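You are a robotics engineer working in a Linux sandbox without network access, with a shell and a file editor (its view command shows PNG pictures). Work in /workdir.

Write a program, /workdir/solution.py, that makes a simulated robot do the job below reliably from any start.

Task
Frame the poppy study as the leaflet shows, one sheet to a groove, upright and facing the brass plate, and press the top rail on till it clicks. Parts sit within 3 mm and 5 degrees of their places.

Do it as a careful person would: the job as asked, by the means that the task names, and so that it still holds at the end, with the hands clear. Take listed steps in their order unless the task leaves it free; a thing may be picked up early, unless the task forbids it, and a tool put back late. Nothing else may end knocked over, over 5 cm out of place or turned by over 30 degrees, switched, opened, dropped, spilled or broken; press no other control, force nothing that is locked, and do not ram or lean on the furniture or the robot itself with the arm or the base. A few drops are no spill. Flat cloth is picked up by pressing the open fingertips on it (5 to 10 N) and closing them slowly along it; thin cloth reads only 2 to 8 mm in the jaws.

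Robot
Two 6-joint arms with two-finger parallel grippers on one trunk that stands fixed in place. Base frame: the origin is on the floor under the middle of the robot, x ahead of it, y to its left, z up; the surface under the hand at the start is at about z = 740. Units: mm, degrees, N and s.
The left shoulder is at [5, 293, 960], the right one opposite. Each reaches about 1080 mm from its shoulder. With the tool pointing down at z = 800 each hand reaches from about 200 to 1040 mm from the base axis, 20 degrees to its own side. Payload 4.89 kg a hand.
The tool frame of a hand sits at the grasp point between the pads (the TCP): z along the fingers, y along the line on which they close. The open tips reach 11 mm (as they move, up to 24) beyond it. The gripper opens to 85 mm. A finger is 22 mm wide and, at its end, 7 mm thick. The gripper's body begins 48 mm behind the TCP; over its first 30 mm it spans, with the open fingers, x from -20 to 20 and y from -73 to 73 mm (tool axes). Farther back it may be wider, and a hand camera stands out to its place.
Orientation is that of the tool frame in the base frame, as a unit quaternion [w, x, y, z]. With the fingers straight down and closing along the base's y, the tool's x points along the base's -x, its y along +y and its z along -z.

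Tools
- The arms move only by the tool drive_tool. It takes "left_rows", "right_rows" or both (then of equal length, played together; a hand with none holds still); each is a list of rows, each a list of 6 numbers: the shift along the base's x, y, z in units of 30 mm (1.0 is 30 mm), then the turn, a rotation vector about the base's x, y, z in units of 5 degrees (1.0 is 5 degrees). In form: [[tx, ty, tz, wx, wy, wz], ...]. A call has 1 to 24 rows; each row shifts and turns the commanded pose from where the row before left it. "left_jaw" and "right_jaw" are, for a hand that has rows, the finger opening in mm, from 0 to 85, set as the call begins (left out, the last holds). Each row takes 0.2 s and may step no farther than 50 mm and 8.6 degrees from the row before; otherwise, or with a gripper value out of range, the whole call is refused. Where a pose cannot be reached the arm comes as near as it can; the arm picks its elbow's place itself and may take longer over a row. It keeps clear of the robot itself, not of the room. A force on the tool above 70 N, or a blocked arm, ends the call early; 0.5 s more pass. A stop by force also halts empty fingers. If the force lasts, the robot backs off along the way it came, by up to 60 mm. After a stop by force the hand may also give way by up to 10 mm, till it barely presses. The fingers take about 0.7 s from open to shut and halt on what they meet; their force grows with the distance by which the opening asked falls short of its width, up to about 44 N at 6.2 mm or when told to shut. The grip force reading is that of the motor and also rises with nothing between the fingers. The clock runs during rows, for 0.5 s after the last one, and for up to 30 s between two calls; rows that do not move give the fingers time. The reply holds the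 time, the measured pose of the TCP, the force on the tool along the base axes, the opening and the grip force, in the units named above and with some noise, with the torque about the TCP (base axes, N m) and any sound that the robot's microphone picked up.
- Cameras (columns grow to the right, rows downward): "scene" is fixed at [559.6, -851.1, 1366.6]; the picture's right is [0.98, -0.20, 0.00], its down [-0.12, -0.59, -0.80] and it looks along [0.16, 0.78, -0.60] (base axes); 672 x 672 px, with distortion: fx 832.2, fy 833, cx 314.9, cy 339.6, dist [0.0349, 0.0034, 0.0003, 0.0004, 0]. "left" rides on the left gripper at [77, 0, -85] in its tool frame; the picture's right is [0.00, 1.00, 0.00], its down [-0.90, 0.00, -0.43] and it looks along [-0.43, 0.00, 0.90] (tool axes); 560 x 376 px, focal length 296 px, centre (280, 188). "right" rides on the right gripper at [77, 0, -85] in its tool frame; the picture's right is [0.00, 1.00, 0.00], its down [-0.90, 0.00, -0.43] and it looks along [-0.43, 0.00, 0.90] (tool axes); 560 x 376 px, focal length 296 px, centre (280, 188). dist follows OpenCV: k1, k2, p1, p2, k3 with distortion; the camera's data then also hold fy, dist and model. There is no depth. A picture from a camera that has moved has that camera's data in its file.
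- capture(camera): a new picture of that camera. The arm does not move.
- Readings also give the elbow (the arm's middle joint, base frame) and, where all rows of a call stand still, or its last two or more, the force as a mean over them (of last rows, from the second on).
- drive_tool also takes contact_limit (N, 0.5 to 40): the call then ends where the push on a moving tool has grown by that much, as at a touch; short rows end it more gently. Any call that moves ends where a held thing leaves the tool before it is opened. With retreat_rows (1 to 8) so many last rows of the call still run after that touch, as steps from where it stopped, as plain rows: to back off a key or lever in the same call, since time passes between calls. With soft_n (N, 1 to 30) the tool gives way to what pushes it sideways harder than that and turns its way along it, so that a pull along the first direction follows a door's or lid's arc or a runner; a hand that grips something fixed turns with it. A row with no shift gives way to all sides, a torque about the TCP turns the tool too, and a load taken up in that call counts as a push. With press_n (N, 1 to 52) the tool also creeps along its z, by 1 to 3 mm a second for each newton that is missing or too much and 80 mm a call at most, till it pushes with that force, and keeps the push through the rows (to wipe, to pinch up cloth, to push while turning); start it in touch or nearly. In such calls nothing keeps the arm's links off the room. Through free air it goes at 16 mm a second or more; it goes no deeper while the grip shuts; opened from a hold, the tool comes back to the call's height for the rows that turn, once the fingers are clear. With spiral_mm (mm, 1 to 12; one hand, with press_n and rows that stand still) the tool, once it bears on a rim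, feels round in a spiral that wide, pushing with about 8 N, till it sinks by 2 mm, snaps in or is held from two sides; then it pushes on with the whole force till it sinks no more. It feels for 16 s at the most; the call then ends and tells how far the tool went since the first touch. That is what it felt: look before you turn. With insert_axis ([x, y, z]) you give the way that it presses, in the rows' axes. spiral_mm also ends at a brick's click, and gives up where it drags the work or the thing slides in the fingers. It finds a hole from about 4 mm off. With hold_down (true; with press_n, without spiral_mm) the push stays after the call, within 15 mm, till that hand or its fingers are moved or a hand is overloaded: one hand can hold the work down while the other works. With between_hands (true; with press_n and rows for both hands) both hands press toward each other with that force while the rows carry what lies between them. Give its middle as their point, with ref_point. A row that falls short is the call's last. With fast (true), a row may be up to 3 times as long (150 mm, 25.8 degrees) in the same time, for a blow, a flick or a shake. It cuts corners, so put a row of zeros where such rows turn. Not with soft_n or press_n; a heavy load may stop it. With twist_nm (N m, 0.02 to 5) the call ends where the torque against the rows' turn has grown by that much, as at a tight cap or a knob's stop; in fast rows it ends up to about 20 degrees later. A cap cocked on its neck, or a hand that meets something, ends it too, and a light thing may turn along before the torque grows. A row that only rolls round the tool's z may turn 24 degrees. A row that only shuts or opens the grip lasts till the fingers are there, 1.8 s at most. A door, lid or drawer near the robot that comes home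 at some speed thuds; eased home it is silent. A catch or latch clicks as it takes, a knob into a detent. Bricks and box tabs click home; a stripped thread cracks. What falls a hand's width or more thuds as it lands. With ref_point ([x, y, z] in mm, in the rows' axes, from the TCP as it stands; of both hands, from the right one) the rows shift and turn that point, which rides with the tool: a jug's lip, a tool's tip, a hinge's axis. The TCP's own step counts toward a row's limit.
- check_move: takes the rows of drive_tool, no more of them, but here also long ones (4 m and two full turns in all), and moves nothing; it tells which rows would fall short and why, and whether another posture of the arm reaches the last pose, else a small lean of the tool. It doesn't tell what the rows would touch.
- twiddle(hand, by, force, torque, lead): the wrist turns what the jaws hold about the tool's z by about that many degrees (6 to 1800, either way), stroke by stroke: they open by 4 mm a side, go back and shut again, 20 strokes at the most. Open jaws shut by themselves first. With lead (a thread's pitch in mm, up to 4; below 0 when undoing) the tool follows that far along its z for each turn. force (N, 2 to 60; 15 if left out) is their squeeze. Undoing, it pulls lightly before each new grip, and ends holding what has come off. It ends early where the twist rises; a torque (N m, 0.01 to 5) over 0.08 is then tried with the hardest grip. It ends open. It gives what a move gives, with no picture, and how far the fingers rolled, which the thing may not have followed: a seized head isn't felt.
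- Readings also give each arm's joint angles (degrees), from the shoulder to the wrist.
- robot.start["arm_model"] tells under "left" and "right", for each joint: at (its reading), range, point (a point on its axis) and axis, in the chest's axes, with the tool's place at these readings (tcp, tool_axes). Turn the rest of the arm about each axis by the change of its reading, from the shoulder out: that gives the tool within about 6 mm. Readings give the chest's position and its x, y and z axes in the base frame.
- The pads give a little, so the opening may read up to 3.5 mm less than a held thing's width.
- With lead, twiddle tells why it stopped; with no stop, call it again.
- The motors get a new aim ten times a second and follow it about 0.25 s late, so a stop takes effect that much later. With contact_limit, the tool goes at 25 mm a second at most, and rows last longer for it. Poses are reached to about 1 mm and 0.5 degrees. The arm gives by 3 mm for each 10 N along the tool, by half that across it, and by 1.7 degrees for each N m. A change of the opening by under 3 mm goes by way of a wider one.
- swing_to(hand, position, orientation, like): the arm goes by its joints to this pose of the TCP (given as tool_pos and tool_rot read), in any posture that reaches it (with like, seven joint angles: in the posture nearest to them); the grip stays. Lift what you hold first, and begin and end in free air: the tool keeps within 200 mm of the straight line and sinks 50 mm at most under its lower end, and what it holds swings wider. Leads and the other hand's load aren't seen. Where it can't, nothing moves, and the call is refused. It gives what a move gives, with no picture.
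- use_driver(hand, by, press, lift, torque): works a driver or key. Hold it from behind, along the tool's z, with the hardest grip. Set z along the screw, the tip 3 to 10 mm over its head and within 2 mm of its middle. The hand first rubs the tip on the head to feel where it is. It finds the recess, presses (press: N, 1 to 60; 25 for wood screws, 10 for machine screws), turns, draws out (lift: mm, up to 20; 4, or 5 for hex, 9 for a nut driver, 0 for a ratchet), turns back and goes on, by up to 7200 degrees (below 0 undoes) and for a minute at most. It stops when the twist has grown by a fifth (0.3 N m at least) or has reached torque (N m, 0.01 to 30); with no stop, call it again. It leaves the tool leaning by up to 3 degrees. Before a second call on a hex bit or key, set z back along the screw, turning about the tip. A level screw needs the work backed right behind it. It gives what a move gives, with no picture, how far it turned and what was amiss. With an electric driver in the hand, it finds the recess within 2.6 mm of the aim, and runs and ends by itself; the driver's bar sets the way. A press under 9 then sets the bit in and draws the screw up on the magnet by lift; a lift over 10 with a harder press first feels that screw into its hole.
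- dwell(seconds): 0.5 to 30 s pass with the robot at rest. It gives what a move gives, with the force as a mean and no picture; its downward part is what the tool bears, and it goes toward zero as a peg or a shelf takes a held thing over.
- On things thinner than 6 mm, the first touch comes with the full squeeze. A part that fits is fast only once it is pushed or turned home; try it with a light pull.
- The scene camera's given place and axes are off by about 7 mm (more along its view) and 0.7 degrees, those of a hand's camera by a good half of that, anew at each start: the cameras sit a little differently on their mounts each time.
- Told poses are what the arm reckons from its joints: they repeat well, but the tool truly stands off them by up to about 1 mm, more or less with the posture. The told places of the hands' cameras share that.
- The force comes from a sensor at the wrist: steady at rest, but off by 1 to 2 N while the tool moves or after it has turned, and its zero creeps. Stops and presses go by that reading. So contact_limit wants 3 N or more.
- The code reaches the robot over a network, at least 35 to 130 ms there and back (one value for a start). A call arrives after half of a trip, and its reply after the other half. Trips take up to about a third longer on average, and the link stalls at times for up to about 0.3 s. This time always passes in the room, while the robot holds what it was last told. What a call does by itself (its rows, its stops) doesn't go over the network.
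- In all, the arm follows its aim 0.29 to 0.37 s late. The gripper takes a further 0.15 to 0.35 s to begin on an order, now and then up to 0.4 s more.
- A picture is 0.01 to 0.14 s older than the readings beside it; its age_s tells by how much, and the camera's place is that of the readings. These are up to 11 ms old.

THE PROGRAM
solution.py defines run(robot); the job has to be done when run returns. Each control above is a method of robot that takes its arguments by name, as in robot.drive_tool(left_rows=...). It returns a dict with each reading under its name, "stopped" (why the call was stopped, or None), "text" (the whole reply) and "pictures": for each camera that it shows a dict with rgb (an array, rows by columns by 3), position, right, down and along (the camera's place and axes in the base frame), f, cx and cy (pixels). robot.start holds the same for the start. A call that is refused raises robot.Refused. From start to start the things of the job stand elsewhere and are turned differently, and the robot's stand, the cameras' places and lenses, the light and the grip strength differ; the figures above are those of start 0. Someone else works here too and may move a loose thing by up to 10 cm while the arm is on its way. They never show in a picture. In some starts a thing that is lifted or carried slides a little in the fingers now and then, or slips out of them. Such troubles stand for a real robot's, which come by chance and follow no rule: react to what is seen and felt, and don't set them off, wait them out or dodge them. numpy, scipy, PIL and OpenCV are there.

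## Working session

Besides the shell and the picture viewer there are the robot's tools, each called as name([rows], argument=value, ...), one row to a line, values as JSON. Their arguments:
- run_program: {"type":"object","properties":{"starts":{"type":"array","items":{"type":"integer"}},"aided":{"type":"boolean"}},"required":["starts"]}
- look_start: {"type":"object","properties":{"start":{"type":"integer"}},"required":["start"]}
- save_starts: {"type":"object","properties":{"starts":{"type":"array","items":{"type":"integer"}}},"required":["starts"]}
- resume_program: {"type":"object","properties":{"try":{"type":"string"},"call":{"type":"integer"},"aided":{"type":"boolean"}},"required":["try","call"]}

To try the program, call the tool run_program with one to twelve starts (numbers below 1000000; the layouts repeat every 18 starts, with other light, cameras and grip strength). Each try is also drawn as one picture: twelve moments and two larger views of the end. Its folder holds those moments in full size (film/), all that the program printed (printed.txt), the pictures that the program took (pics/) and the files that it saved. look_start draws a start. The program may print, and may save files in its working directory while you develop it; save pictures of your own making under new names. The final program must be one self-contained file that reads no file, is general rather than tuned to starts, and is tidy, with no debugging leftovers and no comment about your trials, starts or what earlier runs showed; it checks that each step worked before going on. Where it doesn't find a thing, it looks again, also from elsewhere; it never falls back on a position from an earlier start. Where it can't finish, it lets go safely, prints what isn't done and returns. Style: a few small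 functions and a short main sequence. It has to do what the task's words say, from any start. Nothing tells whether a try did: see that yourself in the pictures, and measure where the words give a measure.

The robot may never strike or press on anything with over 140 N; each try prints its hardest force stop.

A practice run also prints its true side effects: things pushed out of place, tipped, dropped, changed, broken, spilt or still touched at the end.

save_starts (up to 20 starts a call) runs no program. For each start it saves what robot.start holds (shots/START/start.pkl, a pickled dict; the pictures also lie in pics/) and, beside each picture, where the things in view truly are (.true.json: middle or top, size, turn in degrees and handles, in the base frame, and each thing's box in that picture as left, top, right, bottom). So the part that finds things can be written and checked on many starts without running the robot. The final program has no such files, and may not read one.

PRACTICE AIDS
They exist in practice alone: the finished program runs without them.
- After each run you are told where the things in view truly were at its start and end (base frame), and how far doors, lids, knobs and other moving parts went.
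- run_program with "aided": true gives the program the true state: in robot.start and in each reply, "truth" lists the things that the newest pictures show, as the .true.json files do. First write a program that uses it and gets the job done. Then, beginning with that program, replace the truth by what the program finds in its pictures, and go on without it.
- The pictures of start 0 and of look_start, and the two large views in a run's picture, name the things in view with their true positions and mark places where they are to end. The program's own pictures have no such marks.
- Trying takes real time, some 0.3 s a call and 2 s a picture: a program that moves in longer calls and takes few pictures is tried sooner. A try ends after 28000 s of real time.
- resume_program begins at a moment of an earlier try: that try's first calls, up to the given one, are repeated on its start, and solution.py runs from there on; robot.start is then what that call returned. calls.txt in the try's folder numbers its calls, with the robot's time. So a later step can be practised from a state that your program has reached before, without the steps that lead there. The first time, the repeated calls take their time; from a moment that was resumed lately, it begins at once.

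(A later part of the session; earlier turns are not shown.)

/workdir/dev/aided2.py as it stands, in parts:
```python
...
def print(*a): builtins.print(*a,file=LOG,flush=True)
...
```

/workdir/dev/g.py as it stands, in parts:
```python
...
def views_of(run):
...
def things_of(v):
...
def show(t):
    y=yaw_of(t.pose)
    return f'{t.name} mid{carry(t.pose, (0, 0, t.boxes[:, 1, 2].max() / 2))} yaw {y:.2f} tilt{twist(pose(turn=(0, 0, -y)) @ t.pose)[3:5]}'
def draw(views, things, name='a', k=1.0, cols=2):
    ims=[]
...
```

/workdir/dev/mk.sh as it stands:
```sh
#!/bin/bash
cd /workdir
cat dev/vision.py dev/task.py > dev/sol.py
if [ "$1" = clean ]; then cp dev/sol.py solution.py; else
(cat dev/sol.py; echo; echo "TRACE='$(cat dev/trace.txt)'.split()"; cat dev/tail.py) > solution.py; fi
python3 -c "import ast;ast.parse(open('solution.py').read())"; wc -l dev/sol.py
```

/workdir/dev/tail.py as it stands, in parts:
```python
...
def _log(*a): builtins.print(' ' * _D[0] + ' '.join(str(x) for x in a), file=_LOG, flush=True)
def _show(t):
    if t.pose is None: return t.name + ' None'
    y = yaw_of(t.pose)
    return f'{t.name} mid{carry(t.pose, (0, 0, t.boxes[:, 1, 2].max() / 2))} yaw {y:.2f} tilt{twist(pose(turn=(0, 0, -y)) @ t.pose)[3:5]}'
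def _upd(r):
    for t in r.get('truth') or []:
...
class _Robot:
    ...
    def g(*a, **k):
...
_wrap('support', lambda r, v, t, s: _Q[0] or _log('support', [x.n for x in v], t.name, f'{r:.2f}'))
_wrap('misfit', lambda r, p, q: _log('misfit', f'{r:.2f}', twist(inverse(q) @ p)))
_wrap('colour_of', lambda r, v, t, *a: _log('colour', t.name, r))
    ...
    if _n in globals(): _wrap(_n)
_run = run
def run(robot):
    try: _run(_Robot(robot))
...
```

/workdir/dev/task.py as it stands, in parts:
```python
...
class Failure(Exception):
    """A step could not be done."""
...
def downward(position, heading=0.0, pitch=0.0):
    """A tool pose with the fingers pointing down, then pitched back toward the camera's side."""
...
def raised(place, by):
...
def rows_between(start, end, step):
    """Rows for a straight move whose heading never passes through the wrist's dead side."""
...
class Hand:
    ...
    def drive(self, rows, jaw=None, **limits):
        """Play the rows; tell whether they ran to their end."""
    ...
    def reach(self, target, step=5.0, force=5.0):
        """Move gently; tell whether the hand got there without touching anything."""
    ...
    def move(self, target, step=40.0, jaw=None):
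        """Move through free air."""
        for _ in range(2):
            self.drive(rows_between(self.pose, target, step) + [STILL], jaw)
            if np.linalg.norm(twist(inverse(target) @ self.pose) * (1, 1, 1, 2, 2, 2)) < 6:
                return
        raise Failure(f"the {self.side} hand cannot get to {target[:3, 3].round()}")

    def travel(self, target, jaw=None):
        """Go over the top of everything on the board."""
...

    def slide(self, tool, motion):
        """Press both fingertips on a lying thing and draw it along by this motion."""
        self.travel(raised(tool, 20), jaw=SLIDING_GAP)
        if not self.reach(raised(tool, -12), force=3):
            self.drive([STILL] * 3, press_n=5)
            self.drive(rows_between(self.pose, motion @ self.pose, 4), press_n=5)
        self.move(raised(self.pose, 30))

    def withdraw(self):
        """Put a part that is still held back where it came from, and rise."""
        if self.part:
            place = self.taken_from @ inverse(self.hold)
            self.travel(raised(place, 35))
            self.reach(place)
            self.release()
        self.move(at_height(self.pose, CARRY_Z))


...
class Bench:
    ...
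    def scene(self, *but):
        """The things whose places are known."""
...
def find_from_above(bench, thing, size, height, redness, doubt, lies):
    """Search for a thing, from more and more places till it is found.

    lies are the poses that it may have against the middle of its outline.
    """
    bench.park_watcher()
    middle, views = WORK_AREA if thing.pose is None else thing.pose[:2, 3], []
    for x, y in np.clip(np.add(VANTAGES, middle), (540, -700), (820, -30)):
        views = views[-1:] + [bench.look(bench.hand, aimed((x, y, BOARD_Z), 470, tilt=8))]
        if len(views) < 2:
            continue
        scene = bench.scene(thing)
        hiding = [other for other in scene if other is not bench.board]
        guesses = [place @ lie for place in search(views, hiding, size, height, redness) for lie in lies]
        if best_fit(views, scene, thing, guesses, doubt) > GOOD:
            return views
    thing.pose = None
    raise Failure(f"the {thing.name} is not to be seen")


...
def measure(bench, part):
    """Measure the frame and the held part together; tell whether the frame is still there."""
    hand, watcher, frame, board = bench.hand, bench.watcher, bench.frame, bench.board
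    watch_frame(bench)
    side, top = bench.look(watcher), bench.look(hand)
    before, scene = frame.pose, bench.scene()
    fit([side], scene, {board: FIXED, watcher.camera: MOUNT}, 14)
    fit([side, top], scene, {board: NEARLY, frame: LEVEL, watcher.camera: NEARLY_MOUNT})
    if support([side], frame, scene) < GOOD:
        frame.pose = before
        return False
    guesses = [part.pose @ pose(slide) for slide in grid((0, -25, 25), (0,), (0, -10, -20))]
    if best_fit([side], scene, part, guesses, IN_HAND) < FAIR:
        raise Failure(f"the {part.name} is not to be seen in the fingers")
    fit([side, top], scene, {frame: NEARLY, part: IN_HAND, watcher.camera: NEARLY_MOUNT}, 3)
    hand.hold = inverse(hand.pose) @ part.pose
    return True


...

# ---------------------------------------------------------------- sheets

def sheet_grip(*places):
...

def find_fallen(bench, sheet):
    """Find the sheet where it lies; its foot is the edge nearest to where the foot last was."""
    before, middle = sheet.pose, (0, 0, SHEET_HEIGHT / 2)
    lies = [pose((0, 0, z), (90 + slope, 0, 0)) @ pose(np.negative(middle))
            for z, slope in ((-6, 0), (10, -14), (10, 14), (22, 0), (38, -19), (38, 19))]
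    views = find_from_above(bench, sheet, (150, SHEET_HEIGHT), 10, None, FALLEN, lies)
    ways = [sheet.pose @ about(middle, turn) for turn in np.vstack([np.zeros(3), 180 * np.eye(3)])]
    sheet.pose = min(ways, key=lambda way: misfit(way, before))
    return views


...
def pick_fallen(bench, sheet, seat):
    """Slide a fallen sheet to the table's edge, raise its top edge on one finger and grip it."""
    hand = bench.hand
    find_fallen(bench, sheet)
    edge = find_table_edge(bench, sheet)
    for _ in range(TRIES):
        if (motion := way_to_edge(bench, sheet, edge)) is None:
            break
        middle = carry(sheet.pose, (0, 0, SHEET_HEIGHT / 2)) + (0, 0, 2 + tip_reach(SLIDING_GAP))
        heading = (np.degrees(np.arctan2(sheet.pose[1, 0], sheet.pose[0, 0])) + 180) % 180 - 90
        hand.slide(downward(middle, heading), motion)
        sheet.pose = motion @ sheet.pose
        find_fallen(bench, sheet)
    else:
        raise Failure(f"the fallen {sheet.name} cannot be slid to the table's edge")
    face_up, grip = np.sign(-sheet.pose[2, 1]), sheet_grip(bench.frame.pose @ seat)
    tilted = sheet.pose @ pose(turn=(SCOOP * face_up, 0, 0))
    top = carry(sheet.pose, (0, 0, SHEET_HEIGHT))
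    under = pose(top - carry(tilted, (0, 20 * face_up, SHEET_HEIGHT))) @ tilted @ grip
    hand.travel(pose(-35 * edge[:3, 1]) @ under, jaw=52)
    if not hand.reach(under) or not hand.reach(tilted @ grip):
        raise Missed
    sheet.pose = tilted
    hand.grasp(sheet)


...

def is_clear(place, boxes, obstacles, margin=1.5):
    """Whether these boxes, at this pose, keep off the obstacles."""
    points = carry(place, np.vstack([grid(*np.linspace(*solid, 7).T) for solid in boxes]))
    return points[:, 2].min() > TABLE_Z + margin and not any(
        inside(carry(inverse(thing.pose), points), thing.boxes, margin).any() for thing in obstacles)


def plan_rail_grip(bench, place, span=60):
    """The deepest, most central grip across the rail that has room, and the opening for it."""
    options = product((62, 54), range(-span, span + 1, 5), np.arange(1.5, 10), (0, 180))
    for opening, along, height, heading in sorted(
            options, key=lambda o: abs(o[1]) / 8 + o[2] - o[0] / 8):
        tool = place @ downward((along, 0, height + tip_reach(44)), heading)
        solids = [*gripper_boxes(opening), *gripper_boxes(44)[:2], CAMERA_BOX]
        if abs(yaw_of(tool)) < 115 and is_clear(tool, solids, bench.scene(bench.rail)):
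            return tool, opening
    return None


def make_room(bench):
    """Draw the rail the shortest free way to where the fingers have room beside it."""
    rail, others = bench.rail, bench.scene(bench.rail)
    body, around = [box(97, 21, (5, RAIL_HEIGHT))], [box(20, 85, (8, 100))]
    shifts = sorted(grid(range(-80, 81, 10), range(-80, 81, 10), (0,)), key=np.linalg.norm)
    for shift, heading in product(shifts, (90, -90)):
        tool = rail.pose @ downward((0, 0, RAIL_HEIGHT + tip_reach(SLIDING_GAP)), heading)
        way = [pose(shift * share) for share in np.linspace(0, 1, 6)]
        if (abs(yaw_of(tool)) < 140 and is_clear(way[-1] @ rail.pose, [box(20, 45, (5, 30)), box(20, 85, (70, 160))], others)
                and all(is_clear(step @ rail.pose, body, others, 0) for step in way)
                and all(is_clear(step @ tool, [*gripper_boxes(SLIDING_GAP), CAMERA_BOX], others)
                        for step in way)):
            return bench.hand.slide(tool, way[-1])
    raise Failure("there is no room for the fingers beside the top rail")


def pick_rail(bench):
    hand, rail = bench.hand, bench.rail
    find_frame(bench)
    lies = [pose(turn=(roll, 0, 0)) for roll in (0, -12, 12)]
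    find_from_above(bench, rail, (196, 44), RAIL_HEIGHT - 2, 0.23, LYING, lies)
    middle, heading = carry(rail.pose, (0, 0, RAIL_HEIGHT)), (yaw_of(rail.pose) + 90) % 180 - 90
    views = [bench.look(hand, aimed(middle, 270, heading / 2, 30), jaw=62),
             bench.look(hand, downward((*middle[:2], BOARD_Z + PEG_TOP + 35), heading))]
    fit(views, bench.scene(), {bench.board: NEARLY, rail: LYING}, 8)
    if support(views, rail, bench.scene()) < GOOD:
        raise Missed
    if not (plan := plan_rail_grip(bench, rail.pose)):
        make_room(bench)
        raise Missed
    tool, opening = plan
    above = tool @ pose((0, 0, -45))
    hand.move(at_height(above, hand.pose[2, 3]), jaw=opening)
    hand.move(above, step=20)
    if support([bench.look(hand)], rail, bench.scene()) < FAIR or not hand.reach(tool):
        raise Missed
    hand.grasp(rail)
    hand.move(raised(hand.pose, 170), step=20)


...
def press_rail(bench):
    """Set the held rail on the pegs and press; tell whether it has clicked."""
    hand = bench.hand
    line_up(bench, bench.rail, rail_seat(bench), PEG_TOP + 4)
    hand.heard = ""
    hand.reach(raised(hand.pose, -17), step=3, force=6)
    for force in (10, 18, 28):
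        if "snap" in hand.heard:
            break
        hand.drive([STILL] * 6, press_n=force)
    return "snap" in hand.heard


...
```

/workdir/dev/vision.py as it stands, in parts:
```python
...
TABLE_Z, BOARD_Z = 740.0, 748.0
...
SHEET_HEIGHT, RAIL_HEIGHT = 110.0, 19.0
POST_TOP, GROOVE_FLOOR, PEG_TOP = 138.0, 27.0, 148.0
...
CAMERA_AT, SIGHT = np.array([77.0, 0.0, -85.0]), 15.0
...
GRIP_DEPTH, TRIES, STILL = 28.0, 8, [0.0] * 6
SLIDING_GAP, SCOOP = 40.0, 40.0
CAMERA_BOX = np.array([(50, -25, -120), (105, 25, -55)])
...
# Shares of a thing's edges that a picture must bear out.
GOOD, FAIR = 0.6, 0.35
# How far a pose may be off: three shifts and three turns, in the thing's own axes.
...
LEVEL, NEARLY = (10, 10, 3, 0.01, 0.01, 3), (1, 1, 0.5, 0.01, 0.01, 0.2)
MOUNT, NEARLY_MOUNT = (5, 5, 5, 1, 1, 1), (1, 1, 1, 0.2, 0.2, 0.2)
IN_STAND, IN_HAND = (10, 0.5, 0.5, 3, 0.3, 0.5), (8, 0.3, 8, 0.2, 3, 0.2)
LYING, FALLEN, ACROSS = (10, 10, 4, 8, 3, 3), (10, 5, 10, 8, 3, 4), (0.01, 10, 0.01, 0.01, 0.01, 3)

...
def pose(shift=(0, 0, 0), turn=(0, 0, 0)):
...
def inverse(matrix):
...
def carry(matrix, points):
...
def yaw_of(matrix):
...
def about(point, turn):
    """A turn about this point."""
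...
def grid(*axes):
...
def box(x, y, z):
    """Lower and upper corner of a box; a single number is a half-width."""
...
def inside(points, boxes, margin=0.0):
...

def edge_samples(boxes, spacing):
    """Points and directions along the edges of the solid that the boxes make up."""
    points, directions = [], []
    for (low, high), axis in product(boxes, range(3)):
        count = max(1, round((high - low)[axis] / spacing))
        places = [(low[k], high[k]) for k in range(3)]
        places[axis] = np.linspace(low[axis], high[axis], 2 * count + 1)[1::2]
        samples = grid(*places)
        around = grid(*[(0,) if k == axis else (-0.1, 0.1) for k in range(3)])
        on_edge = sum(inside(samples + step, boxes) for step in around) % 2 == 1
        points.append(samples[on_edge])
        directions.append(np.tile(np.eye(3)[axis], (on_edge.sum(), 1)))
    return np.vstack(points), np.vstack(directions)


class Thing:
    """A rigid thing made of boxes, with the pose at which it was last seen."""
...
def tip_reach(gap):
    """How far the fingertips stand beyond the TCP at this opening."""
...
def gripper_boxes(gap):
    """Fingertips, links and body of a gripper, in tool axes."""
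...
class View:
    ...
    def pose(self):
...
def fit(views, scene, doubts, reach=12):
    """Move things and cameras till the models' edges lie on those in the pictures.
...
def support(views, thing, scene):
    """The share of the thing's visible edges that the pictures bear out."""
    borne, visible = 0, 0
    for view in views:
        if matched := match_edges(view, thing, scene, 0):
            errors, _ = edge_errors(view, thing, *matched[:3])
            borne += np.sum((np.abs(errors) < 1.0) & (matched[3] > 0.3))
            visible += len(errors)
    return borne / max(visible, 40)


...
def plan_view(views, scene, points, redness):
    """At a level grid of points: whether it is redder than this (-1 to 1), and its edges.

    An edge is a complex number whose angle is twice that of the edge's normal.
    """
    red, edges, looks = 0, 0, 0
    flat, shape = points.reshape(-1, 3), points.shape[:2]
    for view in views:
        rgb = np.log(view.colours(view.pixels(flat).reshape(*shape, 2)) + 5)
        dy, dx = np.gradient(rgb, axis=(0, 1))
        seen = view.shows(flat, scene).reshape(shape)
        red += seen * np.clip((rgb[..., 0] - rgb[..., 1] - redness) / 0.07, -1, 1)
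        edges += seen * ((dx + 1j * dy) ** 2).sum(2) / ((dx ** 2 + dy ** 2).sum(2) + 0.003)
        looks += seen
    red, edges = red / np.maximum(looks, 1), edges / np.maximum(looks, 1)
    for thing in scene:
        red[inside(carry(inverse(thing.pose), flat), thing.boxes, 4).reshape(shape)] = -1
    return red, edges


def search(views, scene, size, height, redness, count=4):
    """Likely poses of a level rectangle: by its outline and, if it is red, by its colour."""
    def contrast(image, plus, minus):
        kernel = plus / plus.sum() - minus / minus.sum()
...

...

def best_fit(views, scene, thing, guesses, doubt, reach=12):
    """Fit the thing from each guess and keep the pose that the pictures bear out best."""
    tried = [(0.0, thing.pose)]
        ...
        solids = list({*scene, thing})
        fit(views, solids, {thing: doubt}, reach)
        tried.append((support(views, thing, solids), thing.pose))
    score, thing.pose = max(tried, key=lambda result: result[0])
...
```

View /workdir/v/a.png

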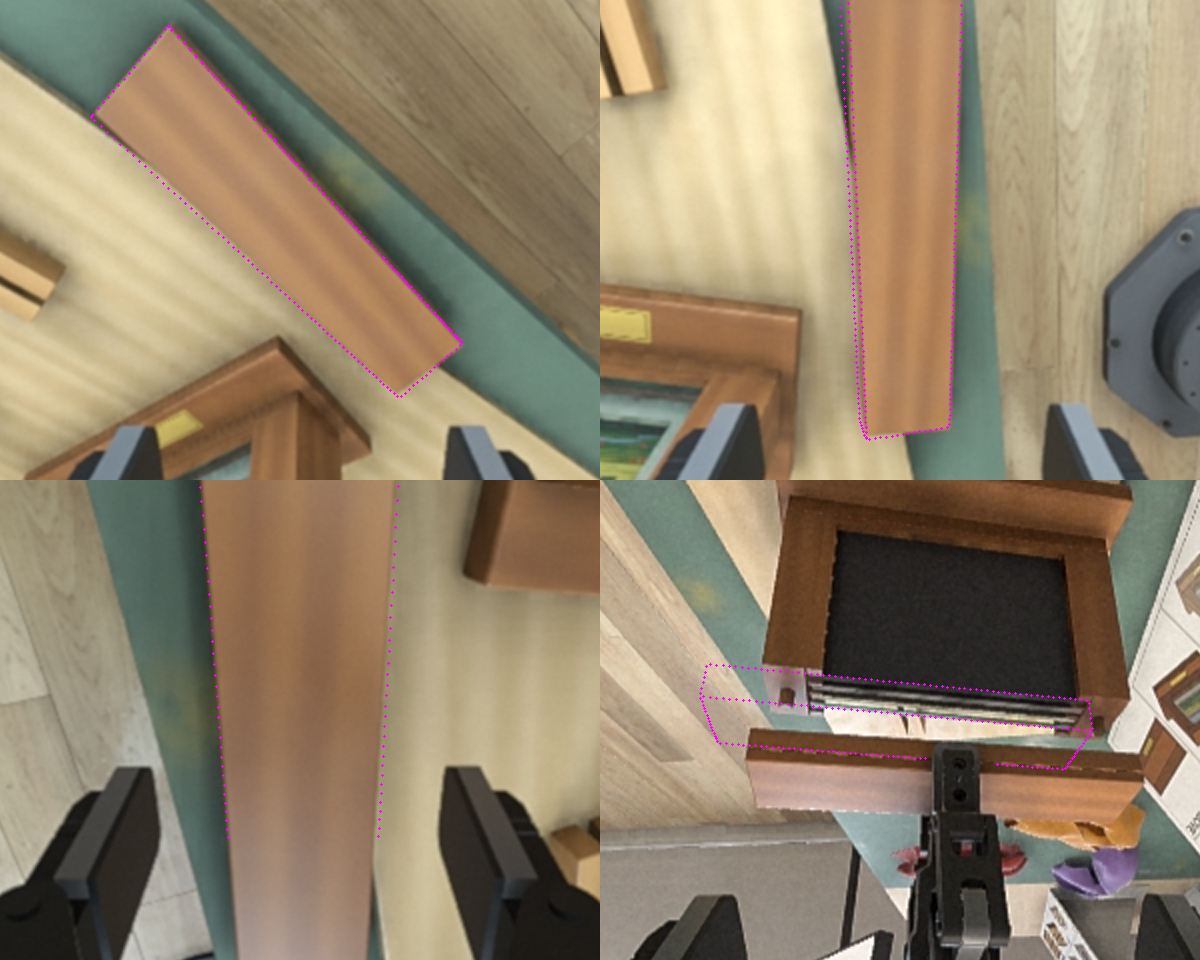

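```bash
cd /workdir && cat > dev/t5.py <<'EOF'
exec(open('/workdir/dev/g.py').read())
import glob,os,re
from scipy.optimize import linprog
def tilt(p): return np.degrees(np.arccos(p[2,2]))
for r in sorted(glob.glob('/workdir/runs/009*')+glob.glob('/workdir/runs/01[01]*')):
    L=open(r+'/log.txt').read(); V=views_of(os.path.basename(r))
    for m in re.finditer(r'fit \[(\d+), (\d+)\] framing board.*\n\s*fit \[\d+, \d+\] top rail',L):
        i=int(m[1]); T=things_of(V[i+1]); rail=T['top rail']; p0=rail.pose; sc=[t for t in T.values() if t.pose is not None]
        tr=V[i+1].d['truth']['top rail']; out=f"{os.path.basename(r)} true {tr[2]:2d} z {tr[0][2]:.0f} | was {tilt(p0):4.1f}"
        has3=i+2<len(V) and V[i+2].told[2,3]<930 and V[i+2].d['truth']['top rail']==tr
        mid=(0,0,RAIL_HEIGHT)
        G=[p0@about(mid,(a,0,0)) for a in (0,-6,6)]
        for vs in (V[i:i+2],V[i:i+2+has3]):
            s=best_fit(vs,sc,rail,G,LYING,6); out+=f' | multi {tilt(rail.pose):4.1f} {s:.2f} z{carry(rail.pose,(0,0,9.5))[2]-(T["framing board"].pose[2,3]-748):.1f}'
        top=Thing('top',[box(98,22,(0,19))],3.0,[box(99,23,(-1,18))])
        sc2=[t for t in sc if t is not rail]
        for vs in (V[i:i+2],V[i:i+2+has3]):
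            s=best_fit(vs,sc2,top,G,LYING,6); out+=f' | top {tilt(top.pose):4.1f} {s:.2f}'
        print(out)
EOF
OMP_NUM_THREADS=1 python3 dev/t5.py
```

```text
009_start18 true  0 z 757 | was  0.8 | multi  0.8 0.95 z757.8 | multi  0.8 0.95 z757.8 | top  0.7 0.96 | top  0.7 0.96
009_start19 true 12 z 755 | was 11.9 | multi 11.9 0.93 z756.0 | multi 12.4 0.94 z755.4 | top 14.7 0.99 | top 13.1 0.99
009_start20 true  0 z 757 | was  0.3 | multi  0.3 0.95 z757.8 | multi  0.4 0.94 z757.9 | top  0.6 0.96 | top  0.7 0.94
009_start22 true  0 z 757 | was  0.7 | multi  0.7 0.93 z757.9 | multi  0.4 0.93 z757.4 | top  0.7 0.94 | top  0.4 0.93
009_start23 true  0 z 757 | was  1.8 | multi  1.9 0.90 z759.7 | multi  1.6 0.84 z758.9 | top  2.0 0.93 | top  1.8 0.90
009_start24 true  0 z 757 | was  0.1 | multi  0.1 0.98 z757.4 | multi  0.1 0.98 z757.3 | top  0.5 0.99 | top  0.2 0.98
010_start25 true  0 z 757 | was  0.6 | multi  0.6 0.96 z758.0 | multi  0.5 0.96 z757.9 | top  0.7 0.98 | top  0.6 0.98
010_start26 true  0 z 757 | was  0.3 | multi  0.3 0.96 z757.3 | multi  0.3 0.96 z757.5 | top  0.6 0.98 | top  0.5 0.97
010_start27 true  0 z 757 | was  0.3 | multi  0.3 0.97 z757.7 | multi  0.3 0.97 z757.8 | top  0.3 0.98 | top  0.4 0.98
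010_start28 true  0 z 757 | was  0.5 | multi  0.1 0.99 z756.8 | multi  0.4 0.98 z757.6 | top  0.2 1.00 | top  0.6 0.99
010_start28 true  0 z 757 | was  0.8 | multi  0.8 0.97 z758.3 | multi  0.6 0.98 z758.1 | top  0.8 0.99 | top  0.8 0.99
010_start29 true 15 z 756 | was 16.8 | multi 16.9 0.98 z756.6 | multi 17.1 0.98 z755.9 | top 18.0 0.97 | top 16.8 0.98
010_start30 true  9 z 757 | was 10.9 | multi 11.5 0.91 z757.8 | multi 11.0 0.91 z757.3 | top 12.5 0.95 | top  9.9 0.93
010_start31 true  0 z 757 | was  0.3 | multi  0.3 0.96 z757.9 | multi  0.3 0.95 z758.0 | top  0.3 0.95 | top  0.4 0.96
010_start32 true  0 z 757 | was  0.9 | multi  0.8 0.99 z757.4 | multi  0.9 0.98 z757.4 | top  1.9 0.99 | top  2.0 1.00
010_start33 true  0 z 757 | was  0.6 | multi  0.6 0.94 z758.0 | multi  0.6 0.93 z758.3 | top  0.6 0.94 | top  0.7 0.92
010_start34 true  0 z 757 | was  0.7 | multi  0.7 0.96 z757.9 | multi  0.7 0.95 z758.3 | top  0.7 0.97 | top  1.1 0.95
011_start18 true  0 z 757 | was  0.5 | multi  0.5 0.94 z757.9 | multi  0.5 0.94 z757.9 | top  0.4 0.95 | top  0.4 0.95
011_start18 true  0 z 757 | was  1.6 | multi  1.5 0.95 z760.1 | multi  1.6 0.89 z759.8 | top  2.0 0.96 | top  1.9 0.88
011_start21 true  0 z 757 | was  0.4 | multi  0.4 0.96 z757.7 | multi  0.5 0.96 z757.7 | top  1.0 0.96 | top  0.9 0.96
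011_start35 true  9 z 755 | was  9.0 | multi  9.0 0.78 z755.0 | multi  8.9 0.81 z755.1 | top  7.9 0.93 | top  8.2 0.93
011_start35 true  9 z 755 | was 15.2 | multi  8.7 0.79 z755.6 | multi  8.5 0.82 z755.4 | top  7.4 0.92 | top  7.5 0.94
```

```bash
cd /workdir && python3 - <<'EOF'
s=open('dev/vision.py').read()
s=s.replace('''def best_fit(views, scene, thing, guesses, doubt, reach=12):
    """Fit the thing from each guess and keep the pose that the pictures bear out best."""''','''def best_fit(views, scene, thing, guesses, doubt, possible=lambda place: True):
    """Fit the thing from each guess and keep the possible pose that the pictures bear out best."""''')
s=s.replace('''        fit(views, solids, {thing: doubt}, reach)
        tried.append((support(views, thing, solids), thing.pose))''','''        fit(views, solids, {thing: doubt})
        if possible(thing.pose):
            tried.append((support(views, thing, solids), thing.pose))''')
s=s.replace('''IN_STAND, IN_HAND = (10, 0.5, 0.5, 3, 0.3, 0.5), (8, 0.3, 8, 0.2, 3, 0.2)
''','''IN_STAND = (10, 0.5, 0.5, 3, 0.3, 0.5)
SHEET_IN_HAND, RAIL_IN_HAND = (8, 0.3, 8, 0.2, 3, 0.2), (8, 0.5, 8, 1.5, 3, 0.2)
''')
open('dev/vision.py','w').write(s)
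t=open('dev/task.py').read()
def swap(a,b,new):
    global t
    i=t.index(a); j=t.index(b,i) if b else len(t)
    t=t[:i]+new+t[j:]
t=t.replace("(540, -700), (820, -30)","(540, -720), (760, -80)")
swap("    guesses = [part.pose @ pose(slide)","    hand.hold = inverse(hand.pose) @ part.pose\n    return True",'''    pad = carry(hand.pose, [(0, 0, tip_reach(hand.gap) - 3)])
    doubt = RAIL_IN_HAND if part is bench.rail else SHEET_IN_HAND
    guesses = [part.pose @ pose(slide) for slide in grid((0, -25, 25), (0,), (0, -8, -16))]
    if best_fit([side], scene, part, guesses, doubt,
                lambda place: inside(carry(inverse(place), pad), part.boxes, 2)[0]) < FAIR:
        raise Failure(f"the {part.name} is not to be seen in the fingers")
    fit([side, top], scene, {frame: NEARLY, part: doubt, watcher.camera: NEARLY_MOUNT}, 3)
''')
t=t.replace('''    fit(views, bench.scene(), {bench.board: NEARLY, rail: LYING}, 8)
    if support(views, rail, bench.scene()) < GOOD:
        raise Missed
''','''    fit(views, bench.scene(), {bench.board: NEARLY}, 4)
    guesses = [rail.pose @ about((0, 0, RAIL_HEIGHT), (roll, 0, 0)) for roll in (0, -6, 6)]
    if best_fit(views, bench.scene(), rail, guesses, LYING) < GOOD:
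        raise Missed
''')
t=t.replace('''    hand.reach(raised(hand.pose, -17), step=3, force=6)
    for force in (10, 18, 28):
        if "snap" in hand.heard:
            break
        hand.drive([STILL] * 6, press_n=force)
''','''    hand.reach(raised(hand.pose, -17), step=3, force=6)
    for force in (10, 18, 28):
        on_pegs = (inverse(bench.frame.pose) @ bench.rail.pose)[2, 3] < PEG_TOP - 4
        if "snap" in hand.heard or not on_pegs:
            break
        hand.drive([STILL] * 6, press_n=force)
''')
open('dev/task.py','w').write(t)
d=open('dev/tail.py').read()
if 'HOOK' not in d:
    d=d.replace("_run = run\n",'''# HOOK: topple a sheet on purpose to practise picking it up
_pfs = pick_from_stand; _done = set()
def pick_from_stand(bench, sheet, seat):
    ok = _pfs(bench, sheet, seat); hand = bench.hand
    way = HOOK.get(sheet.name.split()[0])
    if ok and way and sheet.name not in _done:
        _done.add(sheet.name); _log('HOOK topple', sheet.name, way)
        base = sheet.pose @ pose((0, 7 * way, 19.5))
        hand.move(raised(hand.pose, 24), step=8)
        hand.move(raised(base @ pose(turn=(-8 * way, 0, 0)) @ inverse(hand.hold), 3), step=8)
        hand.part = None
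        hand.drive([STILL] * 2 + [[0, 0, 1.2, 0, 0, 0]] * 3 + [STILL] * 3, jaw=60)
        raise Missed
    return ok
_run = run
''')
open('dev/tail.py','w').write(d)
m=open('dev/mk.sh').read()
m=m.replace('''cat dev/tail.py)''','''echo "HOOK=dict($1)"; cat dev/tail.py)''')
open('dev/mk.sh','w').write(m)
EOF
dev/mk.sh "backing=1,poppy=-1"; grep -n "^HOOK" solution.py
```

```text
927 dev/sol.py
930:HOOK=dict(backing=1,poppy=-1)
```

run_program(starts=[36], aided=true)

```text
start 36: the program ran to its end; ended at 78 s after 47 calls; force stops 2, the hardest at 77 N; side effects: none; picture: runs/012_start36/film.png
truly, at the start (base frame, mm): box frame middle [722.0, -228.0, 822.0], turned -89.0 degrees; glass pane middle [634.0, -24.0, 803.0], turned -89.0 degrees; window mount middle [753.0, -433.0, 803.0], turned -89.0 degrees; poppy study middle [640.0, -434.0, 803.0], turned -89.0 degrees; backing board middle [744.0, -23.0, 803.0], turned -89.0 degrees; top rail middle [602.0, -230.0, 757.0], turned -89.0 degrees; framing board middle [682.0, -229.0, 753.0], turned -89.0 degrees
truly, at the end (base frame, mm): box frame middle [722.0, -227.0, 822.0], turned -89.0 degrees; glass pane middle [634.0, -24.0, 803.0], turned -89.0 degrees; window mount middle [753.0, -433.0, 803.0], turned -89.0 degrees; poppy study middle [640.0, -434.0, 803.0], turned -89.0 degrees; backing board middle [817.0, -21.0, 749.0], turned -89.0 degrees; top rail middle [602.0, -230.0, 757.0], turned -89.0 degrees; framing board middle [682.0, -229.0, 753.0], turned -89.0 degrees; frame leaflet middle [987.0, -190.0, 873.0], turned -85.0 degrees; yellow painting shirt middle [671.0, 385.0, 764.0], its own corners (two of the hem, then the upper outer ends) [[647.0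, 412.0, 741.0], [634.0, 364.0, 742.0], [696.0, 294.0, 741.0], [576.0, 463.0, 743.0]], the middle of its top edge [674.0, 426.0, 741.0], 25% lying open
Stopped: the right hand cannot get to [ 725. -197.  793.]. Not fitted: backing board, poppy study, window mount, glass pane, top rail.
```

```bash
cd /workdir && sed -n '/HOOK/,$p' runs/012_start36/log.txt | cut -c1-200; cat > dev/t2.py <<'EOF'
exec(open('/workdir/dev/g.py').read())
V=views_of('012_start36'); T=things_of(V[-1]); draw(V[-4:],[T['backing board']])
EOF
python3 dev/t2.py
```

```text
 HOOK topple backing board 1
 #26 44.0 r [743.9, -22.2, 877.6] -89.4 F [0.1, -0.3, -1.1] gap 4.0 35.7   
       * backing board ([743.0, -23.0, 827.0], -89.0, 0, [772.0, 882.0])
 #27 45.6 r [766.3, -21.6, 874.9] -89.4 F [0.4, -0.6, -0.7] gap 4.0 36.4   
       * backing board ([759.0, -22.0, 825.0], -89.0, 8, [770.0, 880.0])
 #28 48.5 r [765.4, -21.8, 983.3] -89.4 F [0.5, -0.1, -0.5] gap 59.9 0.1 {'right_jaw': 60}  
       * backing board ([817.0, -21.0, 749.0], -89.0, 97, [740.0, 758.0])
 #29 50.8 r [765.4, -21.8, 983.3] -89.4 F [0.3, -0.1, -0.7] gap 62.5 0.1 {'right_jaw': 62}  
 == pick_from_stand backing board
  #30 54.1 r [679.7, -23.8, 987.0] 0.9 F [-1.2, 1.6, 0.8] gap 30.4 0.1 {'right_jaw': 30}  
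  view 10 right
  #32 57.6 r [743.3, -22.6, 989.1] -89.4 F [0.2, -0.8, -0.7] gap 30.4 0.0   
  #33 59.0 r [743.2, -22.8, 939.1] -89.2 F [0.4, -0.4, -0.3] gap 30.4 0.1   
  view 11 right
  fit [10, 11] framing board mid[ 681.41 -228.74  756.97] yaw -89.20 tilt[-0.  0.] [0.92 0.84]
  best_fit [10, 11] 9 0.37 backing board mid[743.27 -39.06 802.87] yaw -89.06 tilt[0.42 0.01]
 -> pick_from_stand False
 == pick_fallen backing board
  == find_fallen backing board
   == find_from_above backing board
    #35 60.7 r [743.3, -22.6, 989.7] -89.4 F [0.6, -0.4, -0.6] gap 30.4 0.1   
    #36 64.1 r [679.6, -80.8, 1119.6] 0.4 F [-0.6, 1.7, 1.2] gap 30.4 0.0   
    view 12 right
    #38 65.8 r [760.6, -79.6, 1119.4] -0.1 F [-0.6, 2.0, 1.4] gap 30.4 0.0   
    view 13 right
    best_fit [12, 13] 24 1.00 backing board mid[ 725.28 -197.25  749.15] yaw -81.95 tilt[85.37 -5.93]
   misfit 177.63 [174.25  34.14  -3.1   85.53  -0.53   0.37]
   misfit 189.83 [174.01 -75.52   5.47 -94.47  -0.37  -0.54]
   misfit 332.77 [174.01 -75.52   5.47  -0.52 131.79 121.9 ]
   misfit 326.04 [ 174.25   34.14   -3.1     0.75  121.99 -131.9 ]
  == find_table_edge backing board
   #40 69.5 r [570.8, -197.0, 1043.2] 0.2 F [-0.3, 2.1, 1.4] gap 30.4 0.0   
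   view 14 right
   #42 70.8 r [610.1, -196.8, 1041.4] 0.2 F [-1.0, 1.2, 1.6] gap 30.4 0.1   
   view 15 right
   best_fit [14, 15] 24 0.99 table's edge mid[ 497.3  -231.32  740.  ] yaw -90.03 tilt[-0.  0.]
  #44 73.1 r [725.7, -196.3, 989.9] 0.6 F [-0.8, 1.7, 1.1] gap 40.3 0.1 {'right_jaw': 40.0}  
  #45 74.7 r [726.2, -197.5, 868.8] 0.7 F [-2.6, 1.6, 3.9] gap 40.3 0.1 {'right_jaw': 40.0} STOP  the force on the tool passed its limit at 70 ['stops so far: 1, the hardest at 70 N']
  #46 75.9 r [729.0, -198.4, 865.7] 1.2 F [-1.9, -2.0, 5.1] gap 43.9 0.1 {'right_jaw': 40.0} STOP  the force on the tool passed its limit at 77 ['stops so far: 2, the hardest at 77 N']
        * box frame ([722.0, -227.0, 822.0], -89.0, 0, [748.0, 896.0])
  !! pick_fallen Failure('the right hand cannot get to [ 725. -197.  793.]')
 !! frame_sheet Failure('the right hand cannot get to [ 725. -197.  793.]')
#47 77.8 r [729.0, -197.3, 1035.0] 0.9 F [-0.7, 1.8, 1.2] gap 41.2 0.0   ['stops so far: 2, the hardest at 77 N']
cpu 7.80218614
```

View /workdir/v/a.png

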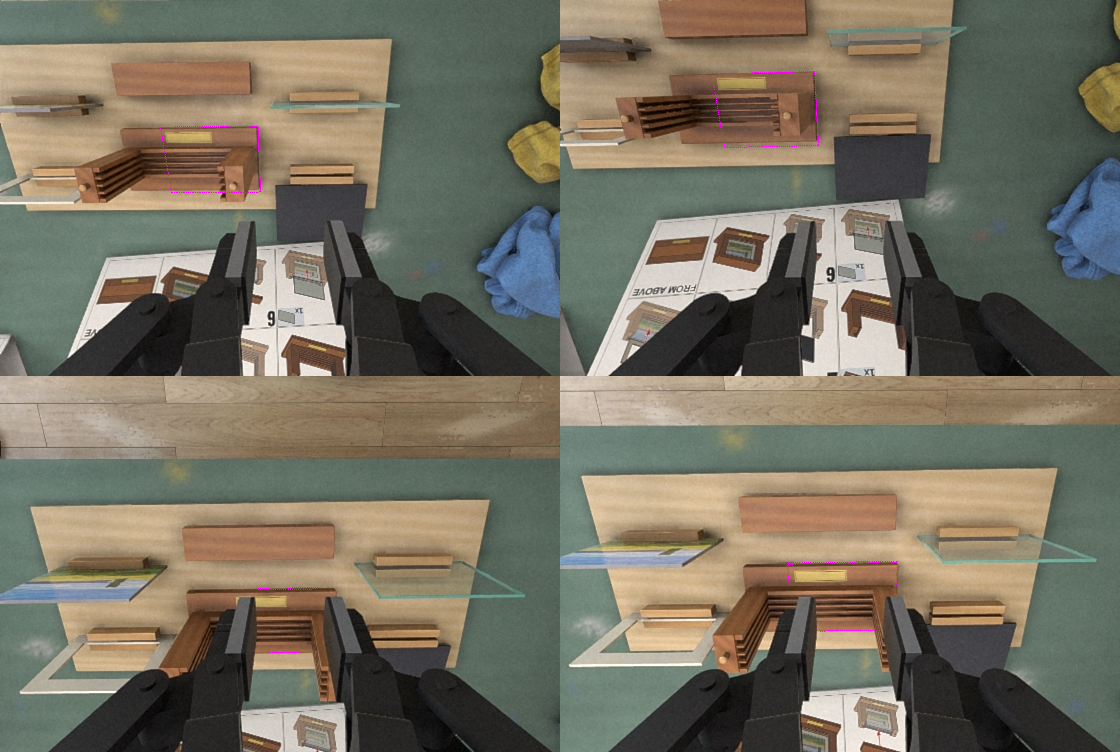

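```bash
cd /workdir && python3 - <<'EOF'
s=open('dev/vision.py').read()
s=s.replace("return borne / max(visible, 40)","return borne / max(visible, len(thing.points) / 5)")
s=s.replace('''def edge_samples(''','''def is_clear(place, boxes, things, margin=1.5):
    """Whether these boxes, at this pose, keep off the table and these things."""
    points = carry(place, np.vstack([grid(*np.linspace(*solid, 7).T) for solid in boxes]))
    return points[:, 2].min() > TABLE_Z + margin and not any(
        inside(carry(inverse(thing.pose), points), thing.boxes, margin).any() for thing in things)


def edge_samples(''')
s=s.replace("redness, count=4)","redness, count=6)")
s=s.replace('''    for thing in scene:
        red[inside(carry(inverse(thing.pose), flat), thing.boxes, 4).reshape(shape)] = -1
    return red, edges
''','''    for thing in scene:
        taken = inside(carry(inverse(thing.pose), flat), thing.boxes, 5).reshape(shape)
        red[taken], edges[taken] = -1, 0
    return red, edges
''')
open('dev/vision.py','w').write(s)
t=open('dev/task.py').read()
def swap(a,b,new):
    global t
    i=t.index(a); j=t.index(b,i) if b else len(t)
    t=t[:i]+new+t[j:]
swap('def is_clear','def plan_rail_grip','')
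t=t.replace('''        if best_fit(views, scene, thing, guesses, doubt) > GOOD:
            return views''','''        if best_fit(views, scene, thing, guesses, doubt,
                    lambda place: is_clear(place, thing.boxes, hiding, -8)) > GOOD:
            return views''')
t=t.replace('''            self.drive(rows_between(self.pose, target, step) + [STILL], jaw)
            if np.linalg''','''            if not self.drive(rows_between(self.pose, target, step) + [STILL], jaw):
                break
            if np.linalg''')
open('dev/task.py','w').write(t)
EOF
cat > dev/t2.py <<'EOF'
exec(open('/workdir/dev/g.py').read())
V=views_of('012_start36'); T=things_of(V[11]); sh=T['backing board']; vs=V[12:14]
scene=[t for t in T.values() if t.pose is not None and t is not sh]; hiding=[t for t in scene if t.name!='framing board']
middle=(0,0,55)
lies = [pose((0, 0, z), (90 + slope, 0, 0)) @ pose(np.negative(middle)) for z, slope in ((-6, 0), (10, -14), (10, 14), (22, 0), (38, -19), (38, 19))]
for g in search(vs,hiding,(150,110),10,None):
    s=best_fit(vs,scene,sh,[g@l for l in lies],FALLEN,lambda p:is_clear(p,sh.boxes,hiding,-8)); print(g[:2,3],round(s,2),show(sh))
EOF
python3 dev/t2.py
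```

```text
[814. -20.] 0.91 backing board mid[815.78 -20.13 753.54] yaw -40.37 tilt[ 80.11 -38.79]
[706.  -5.] 0.68 backing board mid[688.44  -3.32 745.79] yaw -98.28 tilt[87.61  7.8 ]
[604.  -8.] 0.64 backing board mid[596.98 -12.13 762.27] yaw 113.75 tilt[ 21.24 126.62]
[673.  -5.] 0.61 backing board mid[673.17 -10.43 771.56] yaw -45.51 tilt[ 81.14 -34.59]
[ 718. -443.] 0.53 backing board mid[ 713.63 -445.65  779.73] yaw 87.73 tilt[   2.08 -148.25]
[622.  13.] 0.53 backing board mid[624.15  11.58 754.4 ] yaw 167.61 tilt[81.78 10.34]
```

```bash
cd /workdir && python3 - <<'EOF'
s=open('dev/vision.py').read()
s=s.replace("GOOD, FAIR = 0.6, 0.35","SURE, GOOD, FAIR = 0.75, 0.6, 0.35")
open('dev/vision.py','w').write(s)
t=open('dev/task.py').read()
def swap(a,b,new):
    global t
    i=t.index(a); j=t.index(b,i) if b else len(t)
    t=t[:i]+new+t[j:]
t=t.replace('''        if best_fit(views, scene, thing, guesses, doubt,
                    lambda place: is_clear(place, thing.boxes, hiding, -8)) > GOOD:
            return views''','''        score = best_fit(views, scene, thing, guesses, doubt,
                         lambda place: is_clear(place, thing.boxes, hiding, -8))
        if score > (SURE if redness is None else GOOD):
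            return views''')
swap('    def slide(self','    def withdraw','')
t=t.replace('''# ---------------------------------------------------------------- sheets
''','''# ---------------------------------------------------------------- sliding a lying part

def plan_slide(bench, part, spot, motion):
    """A tool pose with both fingertips on this spot of the part and room for the motion, if any."""
    along = np.degrees(np.arctan2(part.pose[1, 0], part.pose[0, 0])) % 180 - 90
    solids = [*gripper_boxes(SLIDING_GAP), CAMERA_BOX]
    others = bench.scene(part, bench.board)
    for pitch, heading in product((0, -20), (along, along - 180 * np.sign(along))):
        tool = downward(carry(part.pose, spot), heading, pitch) @ pose((0, 0, -tip_reach(SLIDING_GAP)))
        way = [raised(place, 6) for place in (tool, motion @ tool)]
        if all(abs(yaw_of(place)) < 150 and is_clear(place, solids, others) for place in way):
            return tool
    return None


def slide(bench, part, tool, motion):
    """Press the fingertips on the part and draw it along."""
    hand = bench.hand
    hand.travel(raised(tool, 25), jaw=SLIDING_GAP)
    if not hand.reach(raised(tool, -10), force=3):
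        hand.drive([STILL] * 3, press_n=5)
        hand.drive(rows_between(hand.pose, motion @ hand.pose, 4), press_n=5)
        part.pose = motion @ part.pose
    hand.move(raised(hand.pose, 30))


# ---------------------------------------------------------------- sheets
''')
swap('        middle = carry(sheet.pose, (0, 0, SHEET_HEIGHT / 2)) + (0, 0, 2','        find_fallen(bench, sheet)\n    else','''        spot = (0, 0, 10 if sheet.name == "window mount" else SHEET_HEIGHT / 2)
        if (tool := plan_slide(bench, sheet, spot, motion)) is None:
            raise Failure(f"there is no room for the hand over the fallen {sheet.name}")
        slide(bench, sheet, tool, motion)
''')
swap('def make_room','def pick_rail','''def make_room(bench):
    """Draw the rail the shortest free way to where the hand has room on both its sides."""
    rail, others = bench.rail, bench.scene(bench.rail)
    body, hand_room = [box(97, 21, (5, RAIL_HEIGHT))], [box(20, 48, (5, 70)), box(40, 85, (70, 160))]
    for shift in sorted(grid(range(-80, 81, 10), range(-80, 81, 10), (0,)), key=np.linalg.norm):
        way = [pose(shift * share) @ rail.pose for share in np.linspace(0.2, 1, 5)]
        if is_clear(way[-1], hand_room, others) and all(is_clear(p, body, others, 0) for p in way):
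            if (tool := plan_slide(bench, rail, (0, 0, RAIL_HEIGHT), pose(shift))) is not None:
                return slide(bench, rail, tool, pose(shift))
    raise Failure("there is no room for the fingers beside the top rail")


''')
open('dev/task.py','w').write(t)
for f in ('dev/tail.py','dev/g.py'):
    d=open(f).read()
    d=d.replace("    y = yaw_of(t.pose)\n","    y = yaw_of(t.pose)\n    if abs(t.pose[2, 1]) > .6: return f'{t.name} mid{carry(t.pose, (0, 0, 55))} x{t.pose[:3, 0]} top{t.pose[:3, 2]}'\n")
    d=d.replace("    y=yaw_of(t.pose)\n","    y=yaw_of(t.pose)\n    if abs(t.pose[2, 1]) > .6: return f'{t.name} mid{carry(t.pose, (0, 0, 55))} x{t.pose[:3, 0]} top{t.pose[:3, 2]}'\n")
    d=d.replace("lambda r, p, q: _log('misfit'","lambda r, p, q: r > 20 or _log('misfit'")
    open(f,'w').write(d)
EOF
echo "survey name_sheets measure line_up pick_from_stand pick_fallen slide find_table_edge make_room lower_sheet feel_seated frame_sheet pick_rail press_rail fit_rail" > dev/trace.txt
dev/mk.sh "backing=1,poppy=-1"; python3 - <<'EOF'
exec(open('/workdir/dev/g.py').read())
print(carry(downward((0,0,0),0,-20),CAMERA_AT),carry(downward((0,0,0),0,0),CAMERA_AT))
EOF
```

```text
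945 dev/sol.py
[-101.43    0.     53.54] [-77.   0.  85.]
```

run_program(starts=[36], aided=true)

```text
start 36: the program ran to its end; ended at 95 s after 55 calls; force stops 0; side effects: none; picture: runs/013_start36/film.png
truly, at the start (base frame, mm): box frame middle [722.0, -228.0, 822.0], turned -89.0 degrees; glass pane middle [634.0, -24.0, 803.0], turned -89.0 degrees; window mount middle [753.0, -433.0, 803.0], turned -89.0 degrees; poppy study middle [640.0, -434.0, 803.0], turned -89.0 degrees; backing board middle [744.0, -23.0, 803.0], turned -89.0 degrees; top rail middle [602.0, -230.0, 757.0], turned -89.0 degrees; framing board middle [682.0, -229.0, 753.0], turned -89.0 degrees
truly, at the end (base frame, mm): box frame middle [722.0, -228.0, 822.0], turned -89.0 degrees; glass pane middle [634.0, -24.0, 803.0], turned -89.0 degrees; window mount middle [753.0, -433.0, 803.0], turned -89.0 degrees; poppy study middle [640.0, -434.0, 803.0], turned -89.0 degrees; backing board middle [809.0, 112.0, 747.0], turned -89.0 degrees; top rail middle [602.0, -230.0, 757.0], turned -89.0 degrees; blue painting shirt middle [921.0, 375.0, 765.0], its own corners (two of the hem, then the upper outer ends) [[902.0, 279.0, 741.0], [843.0, 428.0, 742.0], [883.0, 414.0, 741.0], [965.0, 296.0, 741.0]], the middle of its top edge [927.0, 414.0, 745.0], 22% lying open; yellow painting shirt middle [671.0, 385.0, 764.0], its own corners (two of the hem, then the upper outer ends) [[647.0, 412.0, 741.0], [634.0, 364.0, 742.0], [696.0, 294.0, 741.0], [576.0, 463.0, 743.0]], the middle of its top edge [674.0, 426.0, 741.0], 25% lying open; frame leaflet middle [987.0, -190.0, 873.0], turned -85.0 degrees; framing board middle [682.0, -229.0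, 753.0], turned -89.0 degrees
Stopped: the right hand cannot get to [809. 121. 990.]. Not fitted: backing board, poppy study, window mount, glass pane, top rail.
A hand could not be withdrawn.
```

```bash
cd /workdir && sed -n '/== pick_fallen/,$p' runs/013_start36/log.txt | grep -v "view [0-9]" | cut -c1-220
```

```text
 == pick_fallen backing board
  #35 61.4 r [744.0, -22.8, 989.7] -89.0 F [0.2, -0.3, -0.2] gap 30.4 0.1   
  #36 64.7 r [679.6, -80.2, 1119.2] -0.1 F [-0.5, 2.5, 1.4] gap 30.4 0.1   
  #38 66.4 r [759.7, -80.4, 1120.2] -0.1 F [-0.3, 2.0, 2.5] gap 30.4 0.0   
  best_fit [12, 13] 36 0.89 backing board mid[814.39 -20.36 748.95] x[ 0.01 -1.   -0.  ] top[-0.99 -0.01  0.11]
  misfit 17.89 [ -1.37  15.99   7.03 -96.23   0.28  -0.17]
  == find_table_edge backing board
   #40 70.5 r [570.3, -20.9, 1042.2] -0.1 F [-0.1, 1.9, 1.5] gap 30.4 0.0   
   #42 72.0 r [610.3, -20.5, 1042.0] 0.5 F [-0.6, 2.2, 1.3] gap 30.4 0.0   
   best_fit [14, 15] 24 1.00 table's edge mid[ 497.49 -231.56  740.  ] yaw -89.91 tilt[-0.  0.]
  == slide backing board
   #44 74.7 r [814.4, -21.1, 989.3] 0.5 F [-1.1, 2.0, 1.5] gap 40.3 0.1 {'right_jaw': 40.0}  
   #45 76.7 r [814.7, -20.2, 796.3] 0.5 F [-0.9, 1.9, 1.9] gap 40.3 0.1 {'right_jaw': 40.0}  
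   #46 78.8 r [815.0, -20.1, 774.1] 0.5 F [-0.2, -0.3, 0.2] gap 40.3 0.1 {'contact_limit': 3} STOP  the force on the tool changed by as much as  
         * backing board ([815.0, -22.0, 750.0], -90.0, 90, [748.0, 752.0])
   #47 80.1 r [815.1, -20.0, 774.0] 0.5 F [-1.7, -1.2, 5.3] gap 40.3 0.3 {'press_n': 5}  
   #48 85.7 r [812.5, 75.1, 773.9] 0.5 F [0.0, -3.3, 5.4] gap 40.9 1.1 {'press_n': 5}  
         * backing board ([812.0, 72.0, 750.0], -89.0, 90, [748.0, 752.0])
   #49 88.8 r [810.1, 121.8, 771.9] 0.5 F [0.1, -2.3, 4.3] gap 40.9 2.1 {'press_n': 5}  
         * backing board ([810.0, 112.0, 747.0], -89.0, 90, [740.0, 754.0])
   #50 89.8 r [809.2, 121.9, 790.0] 0.5 F [-0.1, -0.2, -0.4] gap 40.3 0.2   
         * backing board ([809.0, 112.0, 747.0], -89.0, 90, [740.0, 755.0])
   #51 91.1 r [808.8, 121.2, 802.2] 0.5 F [-0.2, -0.3, -0.9] gap 40.3 0.1   
  #52 92.3 r [808.1, 120.7, 821.1] 0.5 F [-0.3, 0.0, -0.7] gap 40.3 0.1   
  #53 93.2 r [806.6, 119.4, 843.2] 0.5 F [-0.3, -0.1, -0.7] gap 40.3 0.1   
  !! pick_fallen Failure('the right hand cannot get to [809. 121. 990.]')
 !! frame_sheet Failure('the right hand cannot get to [809. 121. 990.]')
#54 94.2 r [804.9, 118.2, 861.6] 0.5 F [-0.1, -0.2, -0.8] gap 40.3 0.0   
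#55 95.2 r [804.3, 117.8, 874.9] 0.5 F [-0.1, -0.1, -0.2] gap 40.3 0.0   
cpu 8.716543505
```

```bash
cd /workdir && cat > solution.py <<'EOF'
def run(robot):
    for rows in ([[3,0,0,0,0,0],[0,0,-3,0,0,0]], [[3,0,0,0,0,0],[20,0,0,0,0,0],[-20,0,0,0,0,0]], [[0,0,0,0,0,20],[0,0,0,0,0,20]]):
        r = robot.check_move(right_rows=rows)
        print({k: v for k, v in r.items() if k != 'pictures'})
EOF
```

```text
(no output)
```

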